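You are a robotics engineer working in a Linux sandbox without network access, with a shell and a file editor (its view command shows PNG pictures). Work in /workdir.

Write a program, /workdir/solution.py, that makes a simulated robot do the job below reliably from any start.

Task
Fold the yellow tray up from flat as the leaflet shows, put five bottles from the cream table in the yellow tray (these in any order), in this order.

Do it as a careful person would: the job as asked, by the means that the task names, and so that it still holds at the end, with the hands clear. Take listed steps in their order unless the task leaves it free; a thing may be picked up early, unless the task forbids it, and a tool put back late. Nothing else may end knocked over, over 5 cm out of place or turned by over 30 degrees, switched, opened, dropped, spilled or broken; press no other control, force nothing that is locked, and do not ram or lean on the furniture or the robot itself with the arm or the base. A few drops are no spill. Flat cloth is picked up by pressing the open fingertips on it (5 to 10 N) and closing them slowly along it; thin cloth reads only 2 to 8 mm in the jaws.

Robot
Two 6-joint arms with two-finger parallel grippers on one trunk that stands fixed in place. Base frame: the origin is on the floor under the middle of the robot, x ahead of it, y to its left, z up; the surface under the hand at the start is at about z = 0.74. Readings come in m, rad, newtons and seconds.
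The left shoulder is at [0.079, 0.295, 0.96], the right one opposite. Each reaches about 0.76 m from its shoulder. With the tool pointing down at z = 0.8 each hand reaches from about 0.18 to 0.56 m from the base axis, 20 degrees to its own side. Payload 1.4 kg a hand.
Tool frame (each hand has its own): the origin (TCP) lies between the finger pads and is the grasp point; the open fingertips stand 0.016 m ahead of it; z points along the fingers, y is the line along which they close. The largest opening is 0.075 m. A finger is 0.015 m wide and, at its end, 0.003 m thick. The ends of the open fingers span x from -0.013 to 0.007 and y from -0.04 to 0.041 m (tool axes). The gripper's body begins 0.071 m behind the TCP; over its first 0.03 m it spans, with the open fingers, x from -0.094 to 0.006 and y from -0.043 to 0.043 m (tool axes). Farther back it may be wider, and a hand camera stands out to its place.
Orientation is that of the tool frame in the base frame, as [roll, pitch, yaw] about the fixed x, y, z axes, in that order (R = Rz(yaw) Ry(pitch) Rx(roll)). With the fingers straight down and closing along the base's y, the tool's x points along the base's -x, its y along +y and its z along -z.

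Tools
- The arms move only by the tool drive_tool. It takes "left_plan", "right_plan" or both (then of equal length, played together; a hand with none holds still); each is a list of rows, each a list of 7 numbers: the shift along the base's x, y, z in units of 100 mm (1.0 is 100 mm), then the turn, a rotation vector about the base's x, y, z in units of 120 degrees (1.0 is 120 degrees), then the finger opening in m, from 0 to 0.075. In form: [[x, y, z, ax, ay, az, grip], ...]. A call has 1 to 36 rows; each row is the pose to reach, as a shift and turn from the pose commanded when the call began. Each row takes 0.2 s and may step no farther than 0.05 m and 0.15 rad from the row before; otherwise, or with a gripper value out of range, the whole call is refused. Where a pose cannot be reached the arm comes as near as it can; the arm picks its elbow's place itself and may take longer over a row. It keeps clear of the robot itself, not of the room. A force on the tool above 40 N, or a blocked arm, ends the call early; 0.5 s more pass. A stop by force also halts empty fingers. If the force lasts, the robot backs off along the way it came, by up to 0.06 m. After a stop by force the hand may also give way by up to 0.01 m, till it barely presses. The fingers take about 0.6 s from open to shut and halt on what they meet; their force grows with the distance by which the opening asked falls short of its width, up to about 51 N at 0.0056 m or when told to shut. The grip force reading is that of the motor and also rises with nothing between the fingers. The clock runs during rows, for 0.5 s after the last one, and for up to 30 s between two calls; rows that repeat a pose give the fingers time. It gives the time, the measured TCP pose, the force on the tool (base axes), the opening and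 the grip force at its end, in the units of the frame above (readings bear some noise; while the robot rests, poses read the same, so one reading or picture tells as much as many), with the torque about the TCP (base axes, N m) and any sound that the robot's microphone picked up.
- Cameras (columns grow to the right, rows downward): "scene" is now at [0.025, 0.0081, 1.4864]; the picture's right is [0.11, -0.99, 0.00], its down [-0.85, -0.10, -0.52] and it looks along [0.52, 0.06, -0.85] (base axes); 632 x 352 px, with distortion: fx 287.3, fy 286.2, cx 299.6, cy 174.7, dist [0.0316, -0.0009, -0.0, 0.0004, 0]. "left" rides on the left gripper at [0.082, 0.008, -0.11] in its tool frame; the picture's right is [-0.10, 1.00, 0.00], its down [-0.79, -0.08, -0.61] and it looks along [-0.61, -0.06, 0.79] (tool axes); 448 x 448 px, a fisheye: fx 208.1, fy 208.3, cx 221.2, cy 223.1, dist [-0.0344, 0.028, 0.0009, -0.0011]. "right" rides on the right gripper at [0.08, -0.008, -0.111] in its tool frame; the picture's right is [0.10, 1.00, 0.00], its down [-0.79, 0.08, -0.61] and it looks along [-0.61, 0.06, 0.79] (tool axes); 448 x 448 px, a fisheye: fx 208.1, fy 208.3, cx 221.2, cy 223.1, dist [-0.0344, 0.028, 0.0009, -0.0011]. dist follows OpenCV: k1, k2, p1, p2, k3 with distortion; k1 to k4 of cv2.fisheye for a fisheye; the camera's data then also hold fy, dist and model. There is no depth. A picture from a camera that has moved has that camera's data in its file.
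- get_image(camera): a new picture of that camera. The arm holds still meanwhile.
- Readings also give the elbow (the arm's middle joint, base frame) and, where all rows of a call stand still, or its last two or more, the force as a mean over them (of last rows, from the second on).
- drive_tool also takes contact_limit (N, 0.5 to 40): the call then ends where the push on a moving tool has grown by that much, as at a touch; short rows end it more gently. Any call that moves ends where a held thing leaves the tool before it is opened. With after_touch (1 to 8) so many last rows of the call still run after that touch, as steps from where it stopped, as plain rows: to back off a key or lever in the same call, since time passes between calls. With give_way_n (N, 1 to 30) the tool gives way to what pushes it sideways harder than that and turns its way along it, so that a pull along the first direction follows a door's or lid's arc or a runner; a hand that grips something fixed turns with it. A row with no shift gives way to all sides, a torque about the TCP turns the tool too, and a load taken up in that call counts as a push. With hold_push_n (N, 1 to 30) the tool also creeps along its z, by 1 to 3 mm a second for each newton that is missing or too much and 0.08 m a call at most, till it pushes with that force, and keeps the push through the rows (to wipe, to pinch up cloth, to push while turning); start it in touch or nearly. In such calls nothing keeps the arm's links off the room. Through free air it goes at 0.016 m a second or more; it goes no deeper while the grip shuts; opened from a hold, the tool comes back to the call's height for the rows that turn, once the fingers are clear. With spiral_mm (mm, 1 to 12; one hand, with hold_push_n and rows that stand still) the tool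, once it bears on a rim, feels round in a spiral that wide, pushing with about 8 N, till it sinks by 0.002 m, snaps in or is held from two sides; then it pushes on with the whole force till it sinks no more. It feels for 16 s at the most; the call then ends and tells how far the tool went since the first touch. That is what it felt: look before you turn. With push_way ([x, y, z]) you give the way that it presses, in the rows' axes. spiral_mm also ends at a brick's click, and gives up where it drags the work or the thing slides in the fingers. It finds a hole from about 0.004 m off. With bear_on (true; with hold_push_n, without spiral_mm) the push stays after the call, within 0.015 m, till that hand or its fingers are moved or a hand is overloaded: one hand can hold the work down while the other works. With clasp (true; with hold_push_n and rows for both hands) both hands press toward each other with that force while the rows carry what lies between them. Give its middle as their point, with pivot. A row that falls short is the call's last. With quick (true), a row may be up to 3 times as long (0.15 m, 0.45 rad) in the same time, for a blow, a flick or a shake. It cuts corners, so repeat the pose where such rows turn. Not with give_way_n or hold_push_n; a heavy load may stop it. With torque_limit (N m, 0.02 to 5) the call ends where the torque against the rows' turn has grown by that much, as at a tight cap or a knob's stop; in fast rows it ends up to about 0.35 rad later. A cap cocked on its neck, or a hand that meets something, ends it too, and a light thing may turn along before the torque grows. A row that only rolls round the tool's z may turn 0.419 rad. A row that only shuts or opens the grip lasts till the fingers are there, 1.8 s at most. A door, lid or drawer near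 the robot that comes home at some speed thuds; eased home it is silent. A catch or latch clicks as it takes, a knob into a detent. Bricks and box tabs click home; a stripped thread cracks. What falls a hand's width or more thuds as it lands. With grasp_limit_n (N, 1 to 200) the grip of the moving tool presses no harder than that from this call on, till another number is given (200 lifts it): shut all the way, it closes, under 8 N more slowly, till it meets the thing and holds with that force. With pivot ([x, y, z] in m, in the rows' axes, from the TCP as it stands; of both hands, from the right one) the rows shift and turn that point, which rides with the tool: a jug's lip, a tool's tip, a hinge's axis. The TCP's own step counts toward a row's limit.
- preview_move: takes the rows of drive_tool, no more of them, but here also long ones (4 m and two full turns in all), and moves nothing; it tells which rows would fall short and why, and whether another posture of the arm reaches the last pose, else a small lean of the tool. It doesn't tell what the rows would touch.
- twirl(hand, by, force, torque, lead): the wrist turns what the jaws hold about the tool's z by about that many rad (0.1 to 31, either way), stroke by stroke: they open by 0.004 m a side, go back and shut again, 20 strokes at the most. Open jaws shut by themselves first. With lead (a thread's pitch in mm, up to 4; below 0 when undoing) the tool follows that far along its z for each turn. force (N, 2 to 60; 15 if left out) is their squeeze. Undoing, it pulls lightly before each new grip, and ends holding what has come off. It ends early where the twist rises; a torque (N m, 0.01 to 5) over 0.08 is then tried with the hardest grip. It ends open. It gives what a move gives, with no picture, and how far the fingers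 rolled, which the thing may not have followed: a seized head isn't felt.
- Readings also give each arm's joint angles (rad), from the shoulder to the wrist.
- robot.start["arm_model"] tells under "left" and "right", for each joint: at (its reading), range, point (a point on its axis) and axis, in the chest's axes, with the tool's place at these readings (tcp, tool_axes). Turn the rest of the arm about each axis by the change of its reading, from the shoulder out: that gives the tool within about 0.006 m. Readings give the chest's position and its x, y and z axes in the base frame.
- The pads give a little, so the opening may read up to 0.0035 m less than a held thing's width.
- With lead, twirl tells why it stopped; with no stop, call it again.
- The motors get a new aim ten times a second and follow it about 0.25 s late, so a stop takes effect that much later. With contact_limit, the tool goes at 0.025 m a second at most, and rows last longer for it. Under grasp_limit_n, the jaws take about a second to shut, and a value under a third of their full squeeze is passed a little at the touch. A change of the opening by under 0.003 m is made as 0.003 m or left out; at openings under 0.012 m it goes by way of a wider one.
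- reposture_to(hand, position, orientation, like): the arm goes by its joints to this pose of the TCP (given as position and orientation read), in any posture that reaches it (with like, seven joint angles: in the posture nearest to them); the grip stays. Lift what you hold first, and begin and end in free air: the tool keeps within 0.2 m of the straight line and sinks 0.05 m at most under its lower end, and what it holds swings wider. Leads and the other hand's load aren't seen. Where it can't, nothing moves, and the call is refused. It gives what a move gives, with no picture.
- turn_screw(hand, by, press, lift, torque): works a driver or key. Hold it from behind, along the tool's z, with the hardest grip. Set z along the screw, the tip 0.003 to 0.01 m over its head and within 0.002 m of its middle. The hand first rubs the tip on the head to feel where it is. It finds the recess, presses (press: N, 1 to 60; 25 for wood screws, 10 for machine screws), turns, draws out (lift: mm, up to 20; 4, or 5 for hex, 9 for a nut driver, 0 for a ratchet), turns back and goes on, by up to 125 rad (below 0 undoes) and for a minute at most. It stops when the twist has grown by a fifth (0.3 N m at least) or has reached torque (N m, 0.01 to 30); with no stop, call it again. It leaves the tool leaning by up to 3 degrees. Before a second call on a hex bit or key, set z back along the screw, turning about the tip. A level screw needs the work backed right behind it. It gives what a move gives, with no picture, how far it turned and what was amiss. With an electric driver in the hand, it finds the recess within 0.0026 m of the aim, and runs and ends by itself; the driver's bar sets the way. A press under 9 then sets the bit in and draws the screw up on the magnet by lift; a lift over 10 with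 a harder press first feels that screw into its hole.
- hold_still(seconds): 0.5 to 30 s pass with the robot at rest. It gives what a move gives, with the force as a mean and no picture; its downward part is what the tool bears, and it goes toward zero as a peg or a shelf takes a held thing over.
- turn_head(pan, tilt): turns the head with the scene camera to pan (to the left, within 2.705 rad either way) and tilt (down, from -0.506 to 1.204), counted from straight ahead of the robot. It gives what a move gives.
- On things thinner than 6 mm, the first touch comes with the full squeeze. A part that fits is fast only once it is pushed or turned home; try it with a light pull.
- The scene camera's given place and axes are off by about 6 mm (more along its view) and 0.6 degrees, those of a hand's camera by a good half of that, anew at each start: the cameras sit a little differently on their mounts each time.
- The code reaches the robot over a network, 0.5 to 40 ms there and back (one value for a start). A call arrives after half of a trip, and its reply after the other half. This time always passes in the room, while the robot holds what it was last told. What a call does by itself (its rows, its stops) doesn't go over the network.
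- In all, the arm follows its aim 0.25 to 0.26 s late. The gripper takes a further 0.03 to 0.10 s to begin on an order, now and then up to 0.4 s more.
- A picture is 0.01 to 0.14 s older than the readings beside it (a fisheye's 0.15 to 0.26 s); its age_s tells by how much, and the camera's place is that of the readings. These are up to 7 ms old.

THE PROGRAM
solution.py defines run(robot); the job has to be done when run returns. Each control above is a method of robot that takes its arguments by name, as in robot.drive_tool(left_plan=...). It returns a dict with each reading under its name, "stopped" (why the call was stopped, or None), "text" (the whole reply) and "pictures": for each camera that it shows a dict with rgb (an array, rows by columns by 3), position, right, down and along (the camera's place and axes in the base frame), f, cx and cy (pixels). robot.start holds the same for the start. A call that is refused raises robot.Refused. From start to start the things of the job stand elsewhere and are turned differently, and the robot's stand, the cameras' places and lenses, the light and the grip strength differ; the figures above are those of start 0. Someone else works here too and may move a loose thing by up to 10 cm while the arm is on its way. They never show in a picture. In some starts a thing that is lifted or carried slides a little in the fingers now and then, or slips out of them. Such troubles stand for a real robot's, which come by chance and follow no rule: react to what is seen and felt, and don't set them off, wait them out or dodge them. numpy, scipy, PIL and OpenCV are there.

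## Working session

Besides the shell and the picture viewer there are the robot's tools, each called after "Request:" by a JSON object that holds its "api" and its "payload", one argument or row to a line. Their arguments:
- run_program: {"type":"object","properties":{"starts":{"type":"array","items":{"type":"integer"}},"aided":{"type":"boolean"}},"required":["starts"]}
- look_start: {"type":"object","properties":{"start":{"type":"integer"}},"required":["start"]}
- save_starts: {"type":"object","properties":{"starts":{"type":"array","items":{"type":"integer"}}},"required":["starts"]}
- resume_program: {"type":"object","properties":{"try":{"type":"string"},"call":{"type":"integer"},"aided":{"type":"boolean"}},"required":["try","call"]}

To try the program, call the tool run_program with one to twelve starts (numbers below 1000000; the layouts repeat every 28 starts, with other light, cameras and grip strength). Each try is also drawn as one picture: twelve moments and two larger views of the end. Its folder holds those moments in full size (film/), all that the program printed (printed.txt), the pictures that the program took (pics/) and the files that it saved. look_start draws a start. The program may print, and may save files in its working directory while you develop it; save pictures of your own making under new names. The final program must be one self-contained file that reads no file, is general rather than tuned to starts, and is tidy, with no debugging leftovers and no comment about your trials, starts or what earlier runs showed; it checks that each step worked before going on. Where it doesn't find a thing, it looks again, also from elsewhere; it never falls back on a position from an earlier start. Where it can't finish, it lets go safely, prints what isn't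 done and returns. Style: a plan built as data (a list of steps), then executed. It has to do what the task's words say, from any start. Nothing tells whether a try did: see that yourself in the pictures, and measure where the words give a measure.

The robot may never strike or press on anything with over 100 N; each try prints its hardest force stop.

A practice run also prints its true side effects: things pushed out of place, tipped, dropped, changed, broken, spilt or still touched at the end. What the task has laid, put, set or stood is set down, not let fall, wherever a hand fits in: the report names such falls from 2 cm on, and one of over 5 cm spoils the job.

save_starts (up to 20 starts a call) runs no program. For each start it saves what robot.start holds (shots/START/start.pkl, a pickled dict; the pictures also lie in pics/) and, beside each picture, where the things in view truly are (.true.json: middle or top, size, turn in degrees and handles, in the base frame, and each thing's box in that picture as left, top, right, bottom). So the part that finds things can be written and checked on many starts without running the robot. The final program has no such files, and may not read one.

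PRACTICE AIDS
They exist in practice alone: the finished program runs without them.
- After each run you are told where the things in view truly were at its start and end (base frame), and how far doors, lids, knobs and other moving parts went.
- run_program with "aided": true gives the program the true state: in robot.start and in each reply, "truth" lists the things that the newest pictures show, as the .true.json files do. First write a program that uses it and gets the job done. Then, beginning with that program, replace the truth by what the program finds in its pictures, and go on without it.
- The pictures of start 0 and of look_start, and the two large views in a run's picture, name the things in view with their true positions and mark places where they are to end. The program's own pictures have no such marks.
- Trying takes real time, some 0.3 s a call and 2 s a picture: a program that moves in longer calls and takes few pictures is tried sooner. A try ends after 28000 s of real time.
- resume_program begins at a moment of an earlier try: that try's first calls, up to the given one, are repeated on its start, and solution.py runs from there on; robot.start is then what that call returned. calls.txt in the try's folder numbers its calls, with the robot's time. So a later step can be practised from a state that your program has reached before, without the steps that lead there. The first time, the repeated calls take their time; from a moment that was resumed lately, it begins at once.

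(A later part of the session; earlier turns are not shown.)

```bash
cd /workdir; cat src/e_tray.py src/f_sight.py
```

```text
# ---------------------------------------------------------------- the tray's pattern
# Tray frame: origin under the floor's middle, x across (away from the robot), y along (to the left).
# s = -1 or 1 names the near or far long wall, e = -1 or 1 the right or left end.

CARD = .003
HALF_WIDTH, HALF_LENGTH = .069, .113        # the floor, to its creases
WALL, EAR_ROOT, EAR, OUTER, TOP, INNER = .0483, .110, .066, .0485, .0065, .047
FLAP = OUTER + TOP + INNER
CREASED, STANDING = 37, 70                  # a wall's angle from which it can be clamped, and can take its ears
TURNED_IN, LIFTED = 78, 25                  # the angles from which an ear and an end flap are ready for rolling
CURLED = 20                                 # the angle of an end's ridge from which it has been rolled before


def pattern():
    """Each panel's parent, hinge point, hinge axis and outline in the flat blank."""
    w, n, z = HALF_WIDTH, HALF_LENGTH, CARD / 2
    ridge, lip = n + OUTER, n + OUTER + TOP
    panels = {'floor': (None, None, None, A([(w, -n), (w, n), (-w, n), (-w, -n)]))}
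    for s in (1, -1):
        outline = A([(w, -.1115), (w + WALL, -.1115), (w + WALL, .1115), (w, .1115)])
        panels['wall', s] = 'floor', A([s * w, 0, z]), -s * Y, outline * [s, 1]
        for e in (1, -1):
            outline = A([(.1155, .110), (.113, .150), (.0997, .176), (.0765, .176), (.0727, .172), (.0727, .110)])
            panels['ear', s, e] = ('wall', s), A([0, e * EAR_ROOT, z]), e * X, outline * [s, e]
    for e in (1, -1):
        for name, parent, y0, y1, x0, x1 in (('outer', 'floor', n, ridge, .0705, .0705),
                                             ('top', ('outer', e), ridge, lip, .067, .067),
                                             ('inner', ('top', e), lip, lip + INNER, .0667, .0638)):
            panels[name, e] = parent, A([0, e * y0, z]), e * X, A([(x0, y0), (x1, y1), (-x1, y1), (-x0, y0)]) * [1, e]
    return panels


def hangs_on(name, hinge):
    return name == hinge or (name != 'floor' and hangs_on(PANELS[name][0], hinge))


PANELS = pattern()
NAMES = list(PANELS)
HINGES = NAMES[1:]
MOVES = {hinge: A([hangs_on(name, hinge) for name in NAMES]) for hinge in HINGES}
BOUNDS = np.hstack([[[*outline.min(0), 0], [*outline.max(0), CARD]] for *_, outline in PANELS.values()]).astype(np.float32)


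def rim():
    """Points along the cut edges, creases and slots: place, outward direction, panel, whether cut."""
    cut = {'wall': (1,), 'ear': (0, 1, 2, 4), 'outer': (0, 2), 'top': (), 'inner': (0, 1, 2)}
    bent = {'wall': (3,), 'ear': (5,), 'outer': (1, 3), 'top': (1, 3), 'inner': (3,)}
    rows = []
    for index, name in enumerate(HINGES, 1):
        outline = PANELS[name][3]
        for edge in cut[name[0]] + bent[name[0]]:
            a, b = outline[edge], outline[(edge + 1) % len(outline)]
            out = unit([b[1] - a[1], a[0] - b[0]])
            out *= np.sign(out @ (a - outline.mean(0)))
            count = max(2, round(np.linalg.norm(b - a) / .007))
            for f in (np.arange(count) + .7) / (count + .4):
                p = a + (b - a) * f
                on_tab = name[0] == 'inner' and edge == 1 and .021 < abs(p[0]) < .052
                if not on_tab:
                    rows.append(([*p, 0], [*out, 0], index, edge in cut[name[0]]))
    for s, e, x in itertools.product((1, -1), (1, -1), (.027, .036, .046)):
        rows.append(([s * x, e * .1045, 0], e * Y, 0, True))
    return [A(column) for column in zip(*rows)]


RIM = rim()


def end_shape(e, outer, top, inner):
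    return {('outer', e): outer, ('top', e): top, ('inner', e): inner}


@functools.lru_cache(256)
def fold(angles):
    """Axes and origins of all panels in the tray frame."""
    out = {'floor': (np.eye(3), np.zeros(3))}
    for name, angle in zip(HINGES, angles):
        parent, point, axis, _ = PANELS[name]
        (R, t), bend = out[parent], about(axis, angle)
        out[name] = R @ bend, t + R @ (point - bend @ point)
    return [A(column) for column in zip(*out.values())]


class Tray:
    """Where the tray is and how far each crease is folded (degrees)."""

    def __init__(self, centre, yaw, angles=None):
        self.centre, self.yaw = A(centre, float), yaw
        self.angles = {**dict.fromkeys(HINGES, 0.), **(angles or {})}

    @property
    def T(self):
        return about(UP, self.yaw)

    def folded(self, angles):
        return Tray(self.centre, self.yaw, {**self.angles, **angles})

    def rolled(self, e):
        return self.angles['outer', e] > 80 and self.angles['top', e] + self.angles['inner', e] > 150

    def at(self, p):
        return self.centre + A(p, float) @ self.T.T

    def local(self, p):
        return (p - self.centre) @ self.T

    def place(self, ways):
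        """Waypoints given in the tray frame, in the base frame."""
        T = self.T
        return [way.but(p=self.centre + T @ way.p, R=T @ way.R, force=T @ way.force) for way in ways]

    def frames(self):
        """Axes and origins of all panels in the base frame."""
        R, t = fold(tuple(self.angles[name] for name in HINGES))
        return self.T @ R, self.at(t)

    def outlines(self):
        """Each panel's corners in the base frame."""
        return [np.c_[outline, np.full(len(outline), CARD / 2)] @ R.T + t
                for (*_, outline), R, t in zip(PANELS.values(), *self.frames())]

    def rim(self):
        R, t = (part[RIM[2][::2]] for part in self.frames())
        return (R @ RIM[0][::2, :, None])[..., 0] + t

    def distances(self, points):
        """From each point to each panel."""
        R, t = self.frames()
        local = (points.reshape(-1, 3) @ np.hstack(R) - (t[:, None] @ R).ravel()).astype(np.float32)
        local -= np.clip(local, *BOUNDS)
        return np.sqrt(local ** 2 @ np.eye(len(R), dtype=np.float32).repeat(3, 0)).reshape(*points.shape[:-1], -1)


def cast(frames, eye, rays):
    """Distance along each ray to the first panel that it meets."""
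    nearest = np.full(len(rays), np.inf)
    for (*_, outline), R, t in zip(PANELS.values(), *frames):
        o, d = (eye - t) @ R, rays @ R
        reach = (CARD * (o[2] > CARD / 2) - o[2]) / np.where(abs(d[:, 2]) < 1e-9, 1e-9, d[:, 2])
        rel = (o[:2] + d[:, :2] * reach[:, None])[:, None] - outline
        edge = np.roll(outline, -1, 0) - outline
        turns = edge[:, 0] * rel[..., 1] - edge[:, 1] * rel[..., 0]
        hit = (reach > 0) & ((turns >= 0).all(1) | (turns <= 0).all(1))
        nearest[hit] = np.minimum(nearest, reach)[hit]
    return nearest


# ---------------------------------------------------------------- seeing the tray

class Edges:
    """The rim points that a camera should see, and the nearest edge of the card across each in its picture."""

    def __init__(self, camera, frames, radius, panels=None):
        keep = slice(None) if panels is None else panels[RIM[2]]
        points, out, panel, cut = (column[keep] for column in RIM)
        R, t, eye = frames[0][panel], frames[1][panel], camera.p
        normal, out = R[:, :, 2], (R @ out[..., None])[..., 0]
        points = (R @ (points + np.outer(dot(eye - t, normal) > CARD / 2, CARD * UP))[..., None])[..., 0] + t
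        distance, ray, inside = np.linalg.norm(points - eye, axis=1), unit(points - eye), points - out * .002 - eye
        behind, before = np.split(cast(frames, eye, unit(np.r_[points + out * .003 - eye, inside])), 2)
        outline, face = np.isinf(behind), -dot(ray, out) * CARD / distance * camera.f[0]
        pixels = camera.project(points)
        seen = ((before > np.linalg.norm(inside, axis=1) - .002) & (abs(dot(ray, normal)) > .15)
                & (outline | (cut & (face > 1.5)) | (panel == 0)) & (sample(camera.hidden, pixels, 1, 0) == 0))
        self.points, self.panel, self.cut, self.outline, pixels, out, normal = (
            column[seen] for column in (points, panel, cut, outline, pixels, out, normal))
        slopes = (camera.project(self.points[:, None] + 1e-4 * np.eye(3)) - pixels[:, None]) / 1e-4
        along = unit((np.cross(normal, out)[:, None] @ slopes)[:, 0] + 1e-9)
        across = along[:, ::-1] * [1, -1]
        across *= np.sign(dot(across, (out[:, None] @ slopes)[:, 0]))[:, None]
        self.slope = (slopes @ across[..., None])[..., 0]
        steps = np.arange(-radius - 3, radius + 3.01, .5)
        line = pixels[:, None] + across[:, None] * steps[:, None]
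        value = sum(sample(camera.yellow, line + along[:, None] * k) for k in (-1.5, 0, 1.5)) / 3
        card, hidden = sample(camera.card, line), sample(camera.hidden, line, 1, 0)
        drop, where, row = value[:, :-4] - value[:, 4:], steps[2:-2], np.arange(len(pixels))
        share = drop / (value[:, :-4] + 25) * card[:, :-4] * (1 - hidden[:, 4:])
        best = np.argmax((np.minimum(share, .3 + .2 * share) * (1 - .3 * abs(where) / radius))[:, 4:-4], 1) + 4
        near = best[:, None] + np.arange(-3, 4)
        weight = np.maximum(drop[row[:, None], near] - .4 * drop[row, best][:, None], 0)
        self.off = dot(weight, where[near]) / (weight.sum(1) + 1e-6)
        bare = card[row, np.minimum(best + 8, len(steps) - 1)] < .7
        self.found = (share[row, best] > .15) & (bare | ~self.outline)

    def score(self):
        """How well the picture bears the rim out."""
        return ((self.found - .5) * np.where(self.outline, 1, .6) * np.where(self.cut, 1, .4)).sum()


def track(tray, cameras, free=(), radii=(12, 8, 6, 4, 3, 3)):
    """Shift the tray, bend the free creases and nudge the cameras until the rim lies on the pictures' edges.

    Gives, for each camera, how many rim points it should see and how many agree."""
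    first = 3 + len(free)
    doubt = np.r_[.01, .01, .05, [.2] * len(free), np.concatenate([camera.doubt for camera in cameras])]
    total = np.zeros(len(doubt))
    for radius in radii:
        frames, rows, offs, trust = tray.frames(), [], [], []
        edges = [Edges(camera, frames, radius * (1 if camera.fisheye else .6)) for camera in cameras]
        for k, (camera, edge) in enumerate(zip(cameras, edges)):
            p, g, panel = edge.points[edge.found], edge.slope[edge.found], edge.panel[edge.found]
            J = np.zeros((len(p), len(doubt)))
            J[:, :3] = np.c_[g[:, :2], np.cross(p - tray.centre, g)[:, 2]]
            for i, hinge in enumerate(free, 3):
                (_, point, axis, _), (R, t) = PANELS[hinge], (part[NAMES.index(hinge)] for part in frames)
                J[:, i] = np.cross(p - R @ point - t, g) @ R @ axis * MOVES[hinge][panel]
            J[:, first + 6 * k:][:, :6] = -np.c_[g, np.cross(p - camera.p, g)]
            rows.append(J)
            offs.append(edge.off[edge.found])
            trust.append((np.where(edge.cut, 1, .15) * np.where(edge.outline, 1, .4))[edge.found])
        J, off, trust, step = np.concatenate(rows), np.concatenate(offs), np.concatenate(trust), 0 * total
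        for spread in radius * A([.8, .5, .3, .2]):
            weight = trust / (spread ** 2 + (off - J @ step) ** 2) * .5
            step = np.linalg.solve(J.T * weight @ J + np.diag(doubt ** -2.), J.T * weight @ off - total / doubt ** 2)
        total += step
        tray.centre, tray.yaw = tray.centre + [*step[:2], 0], tray.yaw + math.degrees(step[2])
        for hinge, bend in zip(free, step[3:]):
            tray.angles[hinge] += math.degrees(bend)
        for camera, nudge in zip(cameras, step[first:].reshape(-1, 6)):
            camera.p, camera.R = camera.p + nudge[:3], turn(nudge[3:]) @ camera.R
    return A([(len(edge.off), (edge.found & (abs(edge.off) < 1.5)).sum()) for edge in edges])


def silhouette(camera, frames, panels):
    """The pixels that some panels cover."""
    image = np.zeros(camera.card.shape, np.uint8)
    for (*_, outline), R, t in itertools.compress(zip(PANELS.values(), *frames), panels):
        points = np.linspace(outline, np.roll(outline, -1, 0), 6, False, axis=1).reshape(-1, 2) @ R[:, :2].T + t
        for face in camera.project(points + R[:, 2] * np.linspace(0, CARD, 3)[:, None, None]):
            cv2.fillPoly(image, [np.round(face * 16).astype(np.int32)], 1, shift=4)
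    return image


def guess(tray, cameras, hinge):
    """Try a crease at all angles and keep the one that the pictures bear out best; in doubt, the one expected.

    An end that was rolled in before is tried shut and at all stages of springing open."""
    shapes = [{hinge: angle} for angle in np.arange(-4, 93, 4.)]
    if hinge[0] == 'outer' and tray.angles['top', hinge[1]] > CURLED:
        shapes = [end_shape(hinge[1], outer, *curl) for outer in range(12, 73, 6) for curl in ((12, 4), (45, 8), (56, 62))]
        shapes.append({**end_shape(hinge[1], 90, 72, 107), ('wall', 1): 88, ('wall', -1): 89})
    candidates = [tray.folded(shape).frames() for shape in shapes]
    scores = A([-.15 * abs(shape[hinge] - tray.angles[hinge]) for shape in shapes])
    for camera in cameras:
        card = cv2.morphologyEx((camera.card > .5).astype(np.uint8), cv2.MORPH_CLOSE, np.ones((7, 7), np.uint8))
        area = (np.linalg.norm(tray.centre - camera.p) / camera.f[0]) ** 2 / 2e-5
        evidence = (camera.card - 1 + grown(card, 1)) * (1 - camera.hidden) * (1 - silhouette(camera, candidates[0], ~MOVES[hinge])) * area
        scores += [evidence[silhouette(camera, frames, MOVES[hinge]) > 0].sum()
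                   + .5 * Edges(camera, frames, 4 if camera.fisheye else 1.5, MOVES[hinge]).score() for frames in candidates]
    tray.angles.update(shapes[np.argmax(scores)])


class Map:
    """A grid over the table's plane, rows along x and columns along y."""

    def __init__(self, low, high, z, cell):
        self.low, self.cell = A(low, float), cell
        self.x, self.y = (np.arange(a, b, cell) for a, b in zip(low, high))
        self.points = np.stack(np.broadcast_arrays(self.x[:, None], self.y, z), -1)

    def draw(self, polygons):
        image = np.zeros(self.points.shape[:2], np.uint8)
        for corners in polygons:
            cv2.fillConvexPoly(image, np.round((corners[:, :2] - self.low) / self.cell * 16).astype(np.int32)[:, ::-1], 1, shift=4)
        return image


def locate(tray, camera, yaws):
    """Search the whole table for the tray, in the shape that it is thought to have."""
    z, cell, half = tray.centre[2], .004, .28
    table, patch = Map([-.1, -.6], [1.1, .8], z, cell), Map(tray.centre[:2] - half, tray.centre[:2] + half, z, cell)
    pixels = camera.project(table.points)
    card = ((2 * sample(camera.card, pixels) - 1) * (1 - sample(camera.hidden, pixels, 1, 0))).astype(np.float32)
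    matches = []
    for yaw in yaws:
        shadow = patch.draw([camera.p + (corners - camera.p) * (z - camera.p[2]) / (corners[:, 2:] - camera.p[2])
                             for corners in Tray(tray.centre, yaw, tray.angles).outlines()])
        template = 2 * shadow.astype(np.float32) - cv2.dilate(shadow, np.ones((9, 9), np.uint8))
        _, score, _, (column, row) = cv2.minMaxLoc(cv2.matchTemplate(card, template, cv2.TM_CCORR))
        matches.append((score / abs(template).sum(), yaw, table.points[row, column] + [half, half, 0]))
    score, tray.yaw, tray.centre = max(matches, key=lambda match: match[0])
    return score


def mount_shift(arm, cameras):
    """How far a hand camera sits from its given place, by where it shows the open fingertips; None if it does not."""
    tips = A([[.0083, y - .0007, .0119] for y in (-.0385, .0385)])
    shifts, (p, R) = [], arm.mount
    for camera in cameras:
        pixels = [fingertip_pixel(camera, near) for near in camera.project(tips, p, R)]
        if all(pixel is not None for pixel in pixels):
            fit = least_squares(lambda x: (camera.project(tips, p + x, R) - pixels).ravel(), np.zeros(3))
            if abs(fit.fun).max() < 1:
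                shifts.append(fit.x)
    return np.median(shifts, 0) if shifts else None


def calibrate(views, blank):
    """Fit the arms' joint offsets and play and their cameras' mounts to their views of the blank, and give its place.

    For each arm, views lists cameras, each with the tray as it was fitted to that camera alone."""
    data = [(arm, mount_shift(arm, [camera for camera, _ in pairs]),
             *map(A, zip(*[(camera.read, camera.heading, seen.local(camera.p), seen.T.T @ camera.R) for camera, seen in pairs])))
            for arm, pairs in views.items()]

    def placed(x):
        return Tray(blank.centre + [*x[:2], 0], blank.yaw + math.degrees(x[2]))

    def misfit(x):
        tray, errors = placed(x), [x[:3] / [.01, .01, .015]]
        for (arm, shift, read, heading, p_seen, R_seen), own in zip(data, x[3:].reshape(-1, 18)):
            p, R = arm.chain.fk(read + own[:6] - own[6:12] * heading)[:2]
            place, axes = arm.mounted(own[12:15], own[15:])
            errors += [(p + R @ place - tray.at(p_seen)).ravel() / .0015,
                       rotvec(R @ axes @ np.swapaxes(tray.T @ R_seen, 1, 2)).ravel() / .006,
                       own[:6] / [.015, .015, .02, .04, .04, .04], (own[6:12] - .005) / .004, own[15:] / .004,
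                       own[12:15] / .003 if shift is None else (own[12:15] - shift) / .0002]
        return np.concatenate(errors)

    start = np.concatenate([np.zeros(3)] + [np.r_[arm.offset, arm.play, arm.mount_shift, arm.mount_turn] for arm in views])
    x = least_squares(misfit, start, loss='soft_l1', x_scale=.01).x
    for arm, own in zip(views, x[3:].reshape(-1, 18)):
        arm.goal = arm.goal + own[:6] - arm.offset
        arm.offset, arm.play, arm.mount_shift, arm.mount_turn = own[:6], np.maximum(own[6:12], 0), own[12:15], own[15:]
    return placed(x)
```

```bash
cd /workdir; cp solution.py old/final_105.py; rm -rf src_105; cp -r src src_105
```

```text
(no output)
```

Request:
{"api": "run_program", "payload": {
  "starts": [238,239,240,241,242,243,244,245,246,247,248,249]
}}

```text
start 238: the program ran to its end; ended at 888 s after 356 calls; force stops 1, the hardest at 40 N; side effects: none; picture: runs/105_start238/film.png
truly, at the start (base frame, m): yellow tray middle [0.538, 0.076, 0.741], turned -79.0 degrees; bottle middle [0.5, 0.323, 0.778], turned -56.0 degrees; yellow tray inside top [0.542, 0.077, 0.743], turned -79.0 degrees; bottle middle [0.693, -0.197, 0.778], turned -83.0 degrees; bottle middle [0.539, -0.209, 0.778], turned 159.0 degrees; bottle middle [0.662, 0.394, 0.778], turned 59.0 degrees; bottle middle [0.578, 0.401, 0.778], turned -15.0 degrees; yellow tray right front ear middle [0.476, -0.08, 0.741], turned to 0.0 degrees (shut 90.0, open 0.0); yellow tray front wall middle [0.447, 0.058, 0.741], turned to 0.0 degrees (shut 90.0, open 0.0); yellow tray left front ear middle [0.42, 0.196, 0.741], turned to 0.0 degrees (shut 90.0, open 0.0); yellow tray left inner wall middle [0.5, 0.264, 0.741], turned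 to 0.0 degrees (shut 90.0, open 0.0); yellow tray left wall top middle [0.505, 0.238, 0.741], turned to 0.0 degrees (shut 90.0, open 0.0); yellow tray left outer wall middle [0.511, 0.211, 0.741], turned to 0.0 degrees (shut 90.0, open 0.0); yellow tray right outer wall middle [0.565, -0.059, 0.741], turned to 0.0 degrees (shut 90.0, open 0.0); yellow tray right wall top middle [0.57, -0.086, 0.741], turned to 0.0 degrees (shut 90.0, open 0.0); yellow tray right inner wall middle [0.576, -0.112, 0.741], turned to 0.0 degrees (shut 90.0, open 0.0)
truly, at the end (base frame, m): yellow tray middle [0.487, 0.037, 0.741], turned -95.0 degrees; bottle middle [0.466, 0.1, 0.781], turned -54.0 degrees; yellow tray inside top [0.491, 0.036, 0.743], turned -95.0 degrees; bottle middle [0.516, 0.095, 0.781], turned -32.0 degrees; bottle middle [0.456, -0.029, 0.781], turned 149.0 degrees; bottle middle [0.507, -0.036, 0.781], turned 52.0 degrees; bottle middle [0.484, 0.037, 0.781], turned -118.0 degrees; deer card middle [0.453, -0.402, 0.824], turned -90.0 degrees; yellow tray left wall top middle [0.497, 0.146, 0.79], turned to 90.5 degrees (shut 90.0, open 0.0); yellow tray left outer wall middle [0.498, 0.15, 0.766], turned to 89.4 degrees (shut 90.0, open 0.0); yellow tray left inner wall middle [0.497, 0.142, 0.766], turned to 88.7 degrees (shut 90.0, open 0.0); yellow tray right wall top middle [0.477, -0.073, 0.79], turned to 89.8 degrees (shut 90.0, open 0.0); yellow tray front wall middle [0.419, 0.043, 0.766], turned to 90.6 degrees (shut 90.0, open 0.0); yellow tray right outer wall middle [0.476, -0.076, 0.766], turned to 89.4 degrees (shut 90.0, open 0.0); yellow tray right inner wall middle [0.477, -0.069, 0.766], turned to 89.3 degrees (shut 90.0, open 0.0);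 fish card middle [0.515, -0.48, 0.824], turned -90.0 degrees
truly, parts that move: yellow tray right front ear turns from 90 (shut) to 0 (open) degrees: 0 at the start, 0 to 129.9 on the way, 89.6 at the end; yellow tray front wall turns from 90 (shut) to 0 (open) degrees: 0 at the start, 0 to 91.6 on the way, 90.6 at the end; yellow tray left front ear turns from 90 (shut) to 0 (open) degrees: 0 at the start, 0 to 133.9 on the way, 89.6 at the end; yellow tray left inner wall turns from 90 (shut) to 0 (open) degrees: 0 at the start, 0 to 111.1 on the way, 88.7 at the end; yellow tray left wall top turns from 90 (shut) to 0 (open) degrees: 0 at the start, 0 to 99.2 on the way, 90.5 at the end; yellow tray left outer wall turns from 90 (shut) to 0 (open) degrees: 0 at the start, 0 to 90.7 on the way, 89.4 at the end; yellow tray right outer wall turns from 90 (shut) to 0 (open) degrees: 0 at the start, 0 to 90.6 on the way, 89.4 at the end; yellow tray right wall top turns from 90 (shut) to 0 (open) degrees: 0 at the start, 0 to 100 on the way, 89.8 at the end

start 239: the program ran to its end; ended at 886 s after 351 calls; force stops 1, the hardest at 40 N; side effects: none; picture: runs/105_start239/film.png
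truly, at the start (base frame, m): yellow tray middle [0.511, 0.031, 0.741], turned -85.0 degrees; bottle middle [0.599, 0.306, 0.778], turned 94.0 degrees; yellow tray inside top [0.515, 0.031, 0.743], turned -85.0 degrees; bottle middle [0.339, -0.227, 0.778], turned 158.0 degrees; bottle middle [0.472, 0.334, 0.778], turned -7.0 degrees; bottle middle [0.512, -0.271, 0.778], turned -123.0 degrees; bottle middle [0.412, 0.365, 0.778], turned -89.0 degrees; yellow tray left front ear middle [0.407, 0.163, 0.741], turned to 0.0 degrees (shut 90.0, open 0.0); yellow tray front wall middle [0.419, 0.023, 0.741], turned to 0.0 degrees (shut 90.0, open 0.0); yellow tray right front ear middle [0.432, -0.117, 0.741], turned to 0.0 degrees (shut 90.0, open 0.0); yellow tray left inner wall middle [0.494, 0.222, 0.741], turned to 0.0 degrees (shut 90.0, open 0.0); yellow tray left wall top middle [0.497, 0.195, 0.741], turned to 0.0 degrees (shut 90.0, open 0.0); yellow tray left outer wall middle [0.499, 0.168, 0.741], turned to 0.0 degrees (shut 90.0, open 0.0); yellow tray right outer wall middle [0.523, -0.106, 0.741], turned to 0.0 degrees (shut 90.0, open 0.0); yellow tray right wall top middle [0.526, -0.133, 0.741], turned to 0.0 degrees (shut 90.0, open 0.0); yellow tray right inner wall middle [0.528, -0.16, 0.741], turned to 0.0 degrees (shut 90.0, open 0.0)
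truly, at the end (base frame, m): yellow tray middle [0.429, 0.05, 0.741], turned -68.0 degrees; bottle middle [0.43, -0.018, 0.781], turned 178.0 degrees; yellow tray inside top [0.433, 0.052, 0.743], turned -68.0 degrees; bottle middle [0.377, 0.103, 0.781], turned 15.0 degrees; bottle middle [0.433, 0.049, 0.781], turned -77.0 degrees; bottle middle [0.429, 0.123, 0.781], turned -59.0 degrees; bottle middle [0.483, 0.001, 0.781], turned 102.0 degrees; yellow tray left wall top middle [0.388, 0.152, 0.79], turned to 87.9 degrees (shut 90.0, open 0.0); deer card middle [0.353, -0.452, 0.824], turned -90.0 degrees; yellow tray left outer wall middle [0.386, 0.155, 0.766], turned to 89.4 degrees (shut 90.0, open 0.0); yellow tray left inner wall middle [0.389, 0.149, 0.766], turned to 91.2 degrees (shut 90.0, open 0.0); yellow tray right wall top middle [0.471, -0.052, 0.79], turned to 89.1 degrees (shut 90.0, open 0.0); fish card middle [0.415, -0.53, 0.824], turned -90.0 degrees; yellow tray right outer wall middle [0.472, -0.055, 0.766], turned to 89.4 degrees (shut 90.0, open 0.0); yellow tray right inner wall middle [0.47, -0.048, 0.766], turned to 90.1 degrees (shut 90.0, open 0.0); yellow tray front wall middle [0.366, 0.024, 0.766], turned to 90.6 degrees (shut 90.0, open 0.0)
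truly, parts that move: yellow tray left front ear turns from 90 (shut) to 0 (open) degrees: 0 at the start, 0 to 130.9 on the way, 89.6 at the end; yellow tray front wall turns from 90 (shut) to 0 (open) degrees: 0 at the start, 0 to 91.9 on the way, 90.6 at the end; yellow tray right front ear turns from 90 (shut) to 0 (open) degrees: 0 at the start, 0 to 128.1 on the way, 89.6 at the end; yellow tray left inner wall turns from 90 (shut) to 0 (open) degrees: 0 at the start, 0 to 109.4 on the way, 91.2 at the end; yellow tray left wall top turns from 90 (shut) to 0 (open) degrees: 0 at the start, 0 to 99.5 on the way, 87.9 at the end; yellow tray left outer wall turns from 90 (shut) to 0 (open) degrees: 0 at the start, 0 to 90.6 on the way, 89.4 at the end; yellow tray right outer wall turns from 90 (shut) to 0 (open) degrees: 0 at the start, 0 to 90.6 on the way, 89.4 at the end; yellow tray right wall top turns from 90 (shut) to 0 (open) degrees: 0 at the start, 0 to 99.9 on the way, 89.1 at the end
turn in the far right ear: the left arm was stopped: stopped in row 9 (left hand): the force on the tool passed its limit at 40 N (the readings are from after the stop); the commanded pose is now the measured one
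turn in the near right ear: the right hand had no room to fold ear

start 240: the program ran to its end; ended at 973 s after 374 calls; force stops 0; side effects: none; picture: runs/105_start240/film.png
truly, at the start (base frame, m): yellow tray middle [0.485, 0.247, 0.741], turned -96.0 degrees; bottle middle [0.35, 0.493, 0.778], turned -104.0 degrees; yellow tray inside top [0.489, 0.247, 0.743], turned -96.0 degrees; bottle middle [0.572, 0.481, 0.778], turned 96.0 degrees; bottle middle [0.375, 0.429, 0.778], turned -6.0 degrees; bottle middle [0.587, -0.083, 0.778], turned -97.0 degrees; bottle middle [0.363, -0.058, 0.778], turned 156.0 degrees; yellow tray front wall middle [0.393, 0.257, 0.741], turned to 0.0 degrees (shut 90.0, open 0.0); yellow tray left front ear middle [0.409, 0.397, 0.741], turned to 0.0 degrees (shut 90.0, open 0.0); yellow tray right front ear middle [0.379, 0.117, 0.741], turned to 0.0 degrees (shut 90.0, open 0.0); yellow tray left outer wall middle [0.5, 0.384, 0.741], turned to 0.0 degrees (shut 90.0, open 0.0); yellow tray right inner wall middle [0.465, 0.057, 0.741], turned to 0.0 degrees (shut 90.0, open 0.0); yellow tray left wall top middle [0.503, 0.411, 0.741], turned to 0.0 degrees (shut 90.0, open 0.0); yellow tray right wall top middle [0.468, 0.083, 0.741], turned to 0.0 degrees (shut 90.0, open 0.0); yellow tray right outer wall middle [0.471, 0.111, 0.741], turned to 0.0 degrees (shut 90.0, open 0.0); yellow tray left inner wall middle [0.506, 0.438, 0.741], turned to 0.0 degrees (shut 90.0, open 0.0)
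truly, at the end (base frame, m): yellow tray middle [0.441, 0.09, 0.741], turned -87.0 degrees; bottle middle [0.467, 0.158, 0.781], turned -58.0 degrees; yellow tray inside top [0.445, 0.091, 0.743], turned -87.0 degrees; bottle middle [0.411, 0.151, 0.781], turned -130.0 degrees; bottle middle [0.466, 0.026, 0.781], turned -118.0 degrees; bottle middle [0.421, 0.022, 0.781], turned 64.0 degrees; bottle middle [0.436, 0.087, 0.781], turned 67.0 degrees; deer card middle [0.353, -0.302, 0.824], turned -90.0 degrees; fish card middle [0.415, -0.38, 0.824], turned -90.0 degrees; yellow tray left wall top middle [0.436, 0.2, 0.79], turned to 90.5 degrees (shut 90.0, open 0.0); yellow tray left outer wall middle [0.435, 0.204, 0.766], turned to 89.4 degrees (shut 90.0, open 0.0); yellow tray left inner wall middle [0.436, 0.197, 0.766], turned to 88.6 degrees (shut 90.0, open 0.0); yellow tray front wall middle [0.373, 0.087, 0.766], turned to 90.6 degrees (shut 90.0, open 0.0); car card middle [0.471, -0.458, 0.824], turned -90.0 degrees; yellow tray back wall middle [0.511, 0.094, 0.766], turned to 89.4 degrees (shut 90.0, open 0.0); yellow tray right wall top middle [0.447, -0.02, 0.79], turned to 90.4 degrees (shut 90.0, open 0.0)
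truly, parts that move: yellow tray front wall turns from 90 (shut) to 0 (open) degrees: 0 at the start, 0 to 91.9 on the way, 90.6 at the end; yellow tray left front ear turns from 90 (shut) to 0 (open) degrees: 0 at the start, 0 to 135.1 on the way, 89.6 at the end; yellow tray right front ear turns from 90 (shut) to 0 (open) degrees: 0 at the start, 0 to 131.9 on the way, 89.6 at the end; yellow tray left outer wall turns from 90 (shut) to 0 (open) degrees: 0 at the start, 0 to 90.6 on the way, 89.4 at the end; yellow tray right inner wall turns from 90 (shut) to 0 (open) degrees: 0 at the start, 0 to 109.8 on the way, 88.7 at the end; yellow tray left wall top turns from 90 (shut) to 0 (open) degrees: 0 at the start, 0 to 99.7 on the way, 90.5 at the end; yellow tray right wall top turns from 90 (shut) to 0 (open) degrees: 0 at the start, 0 to 99.8 on the way, 90.4 at the end; yellow tray right outer wall turns from 90 (shut) to 0 (open) degrees: 0 at the start, 0 to 90.6 on the way, 89.4 at the end

start 241: the program ran to its end; ended at 1532 s after 804 calls; force stops 0; side effects: none; picture: runs/105_start241/film.png
truly, at the start (base frame, m): yellow tray middle [0.44, 0.187, 0.741], turned -63.0 degrees; bottle middle [0.483, -0.172, 0.778], turned -114.0 degrees; yellow tray inside top [0.444, 0.189, 0.743], turned -63.0 degrees; bottle middle [0.605, 0.405, 0.778], turned 0.0 degrees; bottle middle [0.383, -0.177, 0.778], turned -179.0 degrees; bottle middle [0.344, 0.402, 0.778], turned -100.0 degrees; bottle middle [0.469, 0.427, 0.778], turned 93.0 degrees; yellow tray left front ear middle [0.295, 0.271, 0.741], turned to 0.0 degrees (shut 90.0, open 0.0); yellow tray left outer wall middle [0.378, 0.31, 0.741], turned to 0.0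 degrees (shut 90.0, open 0.0); yellow tray left wall top middle [0.366, 0.334, 0.741], turned to 0.0 degrees (shut 90.0, open 0.0); yellow tray left inner wall middle [0.354, 0.358, 0.741], turned to 0.0 degrees (shut 90.0, open 0.0); yellow tray front wall middle [0.357, 0.145, 0.741], turned to 0.0 degrees (shut 90.0, open 0.0); yellow tray right front ear middle [0.422, 0.02, 0.741], turned to 0.0 degrees (shut 90.0, open 0.0); yellow tray left back ear middle [0.459, 0.354, 0.741], turned to 0.0 degrees (shut 90.0, open 0.0); yellow tray back wall middle [0.523, 0.229, 0.741], turned to 0.0 degrees (shut 90.0, open 0.0); yellow tray right outer wall middle [0.503, 0.064, 0.741], turned to 0.0 degrees (shut 90.0, open 0.0)
truly, at the end (base frame, m): yellow tray middle [0.406, 0.099, 0.741], turned -109.0 degrees; bottle middle [0.342, 0.435, 0.778], turned -88.0 degrees; yellow tray inside top [0.409, 0.098, 0.743], turned -109.0 degrees; bottle middle [0.621, 0.334, 0.778], turned 79.0 degrees; bottle middle [0.383, -0.177, 0.778], turned -179.0 degrees; bottle middle [0.605, 0.405, 0.778], turned 0.0 degrees; bottle middle [0.483, -0.172, 0.778], turned -114.0 degrees; deer card middle [0.353, -0.352, 0.824], turned -90.0 degrees; yellow tray left wall top middle [0.442, 0.203, 0.789], turned to 90.8 degrees (shut 90.0, open 0.0); fish card middle [0.415, -0.43, 0.824], turned -90.0 degrees; yellow tray front wall middle [0.341, 0.122, 0.766], turned to 90.1 degrees (shut 90.0, open 0.0); yellow tray left inner wall middle [0.441, 0.199, 0.766], turned to 88.4 degrees (shut 90.0, open 0.0); yellow tray left outer wall middle [0.443, 0.206, 0.766], turned to 89.4 degrees (shut 90.0, open 0.0); yellow tray right wall top middle [0.358, -0.037, 0.783], turned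 to 19.8 degrees (shut 90.0, open 0.0); yellow tray right inner wall middle [0.365, -0.019, 0.798], turned to 76.7 degrees (shut 90.0, open 0.0); yellow tray right outer wall middle [0.363, -0.022, 0.761], turned to 52.1 degrees (shut 90.0, open 0.0)
truly, parts that move: yellow tray left front ear turns from 90 (shut) to 0 (open) degrees: 0 at the start, 0 to 134.4 on the way, 89.6 at the end; yellow tray left outer wall turns from 90 (shut) to 0 (open) degrees: 0 at the start, 0 to 90.6 on the way, 89.4 at the end; yellow tray left wall top turns from 90 (shut) to 0 (open) degrees: 0 at the start, 0 to 99.9 on the way, 90.8 at the end; yellow tray left inner wall turns from 90 (shut) to 0 (open) degrees: 0 at the start, 0 to 110 on the way, 88.4 at the end; yellow tray front wall turns from 90 (shut) to 0 (open) degrees: 0 at the start, 0 to 92.1 on the way, 90.1 at the end; yellow tray right front ear turns from 90 (shut) to 0 (open) degrees: 0 at the start, 0 to 129.5 on the way, 87.5 at the end; yellow tray left back ear turns from 90 (shut) to 0 (open) degrees: 0 at the start, -2.6 to 130.9 on the way, 89.6 at the end; yellow tray back wall turns from 90 (shut) to 0 (open) degrees: 0 at the start, -0.2 to 139.7 on the way, 90.7 at the end
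roll the right end in and latch it: the right arm was stopped: stopped in row 1 (right hand): the held thing left the tool; the commanded pose is now the measured one
roll the right end in and latch it: the tabs did not click home
roll the right end in and latch it: the tabs did not click home
roll the right end in and latch it: the tabs did not click home
roll the right end in and latch it: the tabs did not click home
roll the right end in and latch it: the tabs did not click home
Not done: roll the right end in and latch it; press the right end level; put bottle 1 in the tray; put bottle 2 in the tray; put bottle 3 in the tray; put bottle 4 in the tray; put bottle 5 in the tray; take the hands clear and check the result

start 242: the program ran to its end; ended at 810 s after 325 calls; force stops 0; side effects: none; picture: runs/105_start242/film.png
truly, at the start (base frame, m): yellow tray middle [0.456, 0.147, 0.741], turned -76.0 degrees; bottle middle [0.524, -0.19, 0.778], turned -105.0 degrees; yellow tray inside top [0.46, 0.148, 0.743], turned -76.0 degrees; bottle middle [0.607, 0.39, 0.778], turned 71.0 degrees; bottle middle [0.404, -0.167, 0.778], turned 152.0 degrees; bottle middle [0.496, 0.417, 0.778], turned 17.0 degrees; bottle middle [0.4, 0.44, 0.778], turned -107.0 degrees; yellow tray right front ear middle [0.402, -0.012, 0.741], turned to 0.0 degrees (shut 90.0, open 0.0); yellow tray front wall middle [0.366, 0.124, 0.741], turned to 0.0 degrees (shut 90.0, open 0.0); yellow tray left front ear middle [0.333, 0.26, 0.741], turned to 0.0 degrees (shut 90.0, open 0.0); yellow tray right outer wall middle [0.49, 0.013, 0.741], turned to 0.0 degrees (shut 90.0, open 0.0); yellow tray left outer wall middle [0.422, 0.28, 0.741], turned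 to 0.0 degrees (shut 90.0, open 0.0); yellow tray left wall top middle [0.416, 0.306, 0.741], turned to 0.0 degrees (shut 90.0, open 0.0); yellow tray right wall top middle [0.497, -0.013, 0.741], turned to 0.0 degrees (shut 90.0, open 0.0); yellow tray left inner wall middle [0.409, 0.333, 0.741], turned to 0.0 degrees (shut 90.0, open 0.0); yellow tray right inner wall middle [0.504, -0.039, 0.741], turned to 0.0 degrees (shut 90.0, open 0.0)
truly, at the end (base frame, m): yellow tray middle [0.464, 0.084, 0.741], turned -120.0 degrees; bottle middle [0.405, 0.039, 0.781], turned 108.0 degrees; yellow tray inside top [0.467, 0.082, 0.743], turned -120.0 degrees; bottle middle [0.472, 0.148, 0.781], turned -154.0 degrees; bottle middle [0.467, 0.079, 0.781], turned 10.0 degrees; bottle middle [0.457, 0.005, 0.781], turned -162.0 degrees; bottle middle [0.517, 0.124, 0.781], turned 18.0 degrees; deer card middle [0.403, -0.352, 0.824], turned -90.0 degrees; fish card middle [0.465, -0.43, 0.824], turned -90.0 degrees; yellow tray front wall middle [0.403, 0.118, 0.766], turned to 89.4 degrees (shut 90.0, open 0.0); yellow tray left wall top middle [0.518, 0.18, 0.789], turned to 92.4 degrees (shut 90.0, open 0.0); yellow tray left inner wall middle [0.516, 0.176, 0.766], turned to 86.8 degrees (shut 90.0, open 0.0); yellow tray right wall top middle [0.409, -0.012, 0.79], turned to 89.3 degrees (shut 90.0, open 0.0); yellow tray left outer wall middle [0.52, 0.182, 0.766], turned to 89.4 degrees (shut 90.0, open 0.0); yellow tray right outer wall middle [0.407, -0.015, 0.766], turned to 89.4 degrees (shut 90.0, open 0.0); yellow tray right inner wall middle [0.411, -0.008, 0.766], turned to 89.8 degrees (shut 90.0, open 0.0)
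truly, parts that move: yellow tray right front ear turns from 90 (shut) to 0 (open) degrees: 0 at the start, 0 to 132.6 on the way, 89.6 at the end; yellow tray front wall turns from 90 (shut) to 0 (open) degrees: 0 at the start, 0 to 92.1 on the way, 89.4 at the end; yellow tray left front ear turns from 90 (shut) to 0 (open) degrees: 0 at the start, 0 to 132.9 on the way, 89.6 at the end; yellow tray right outer wall turns from 90 (shut) to 0 (open) degrees: 0 at the start, 0 to 90.6 on the way, 89.4 at the end; yellow tray left outer wall turns from 90 (shut) to 0 (open) degrees: 0 at the start, -0.3 to 90.7 on the way, 89.4 at the end; yellow tray left wall top turns from 90 (shut) to 0 (open) degrees: 0 at the start, 0 to 99.6 on the way, 92.4 at the end; yellow tray right wall top turns from 90 (shut) to 0 (open) degrees: 0 at the start, 0 to 99.9 on the way, 89.3 at the end; yellow tray left inner wall turns from 90 (shut) to 0 (open) degrees: 0 at the start, 0 to 110 on the way, 86.8 at the end

start 243: the program ran to its end; ended at 799 s after 333 calls; force stops 1, the hardest at 40 N; side effects: none; picture: runs/105_start243/film.png
truly, at the start (base frame, m): yellow tray middle [0.431, 0.049, 0.741], turned 98.0 degrees; bottle middle [0.46, 0.326, 0.778], turned -20.0 degrees; yellow tray inside top [0.427, 0.049, 0.743], turned 98.0 degrees; bottle middle [0.596, 0.3, 0.778], turned 58.0 degrees; bottle middle [0.374, -0.218, 0.778], turned 150.0 degrees; bottle middle [0.341, 0.332, 0.778], turned -94.0 degrees; bottle middle [0.428, -0.296, 0.778], turned -58.0 degrees; yellow tray right back ear middle [0.321, 0.176, 0.741], turned to 0.0 degrees (shut 90.0, open 0.0); yellow tray right wall top middle [0.408, 0.212, 0.741],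 turned to 0.0 degrees (shut 90.0, open 0.0); yellow tray right outer wall middle [0.412, 0.185, 0.741], turned to 0.0 degrees (shut 90.0, open 0.0); yellow tray right inner wall middle [0.405, 0.239, 0.741], turned to 0.0 degrees (shut 90.0, open 0.0); yellow tray right front ear middle [0.502, 0.201, 0.741], turned to 0.0 degrees (shut 90.0, open 0.0); yellow tray back wall middle [0.338, 0.036, 0.741], turned to 0.0 degrees (shut 90.0, open 0.0); yellow tray left back ear middle [0.359, -0.103, 0.741], turned to 0.0 degrees (shut 90.0, open 0.0); yellow tray front wall middle [0.523, 0.062, 0.741], turned to 0.0 degrees (shut 90.0, open 0.0); yellow tray left outer wall middle [0.449, -0.087, 0.741], turned to 0.0 degrees (shut 90.0, open 0.0)
truly, at the end (base frame, m): yellow tray middle [0.432, 0.015, 0.741], turned 109.0 degrees; bottle middle [0.383, 0.065, 0.781], turned -78.0 degrees; yellow tray inside top [0.428, 0.014, 0.743], turned 109.0 degrees; bottle middle [0.429, -0.055, 0.781], turned 159.0 degrees; bottle middle [0.432, 0.01, 0.781], turned -11.0 degrees; bottle middle [0.435, 0.086, 0.781], turned 0.0 degrees; bottle middle [0.483, -0.037, 0.781], turned 63.0 degrees; deer card middle [0.353, -0.452, 0.824], turned -90.0 degrees; yellow tray right wall top middle [0.397, 0.12, 0.79], turned to 88.8 degrees (shut 90.0, open 0.0); yellow tray right outer wall middle [0.396, 0.123, 0.766], turned to 89.4 degrees (shut 90.0, open 0.0); yellow tray right inner wall middle [0.398, 0.116, 0.766], turned to 90.3 degrees (shut 90.0, open 0.0); yellow tray left wall top middle [0.467, -0.089, 0.79], turned to 89.2 degrees (shut 90.0, open 0.0); fish card middle [0.415, -0.53, 0.824], turned -90.0 degrees; yellow tray left outer wall middle [0.469, -0.092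, 0.766], turned to 89.4 degrees (shut 90.0, open 0.0); yellow tray left inner wall middle [0.466, -0.086, 0.766], turned to 89.9 degrees (shut 90.0, open 0.0); yellow tray back wall middle [0.367, -0.007, 0.766], turned to 90.6 degrees (shut 90.0, open 0.0)
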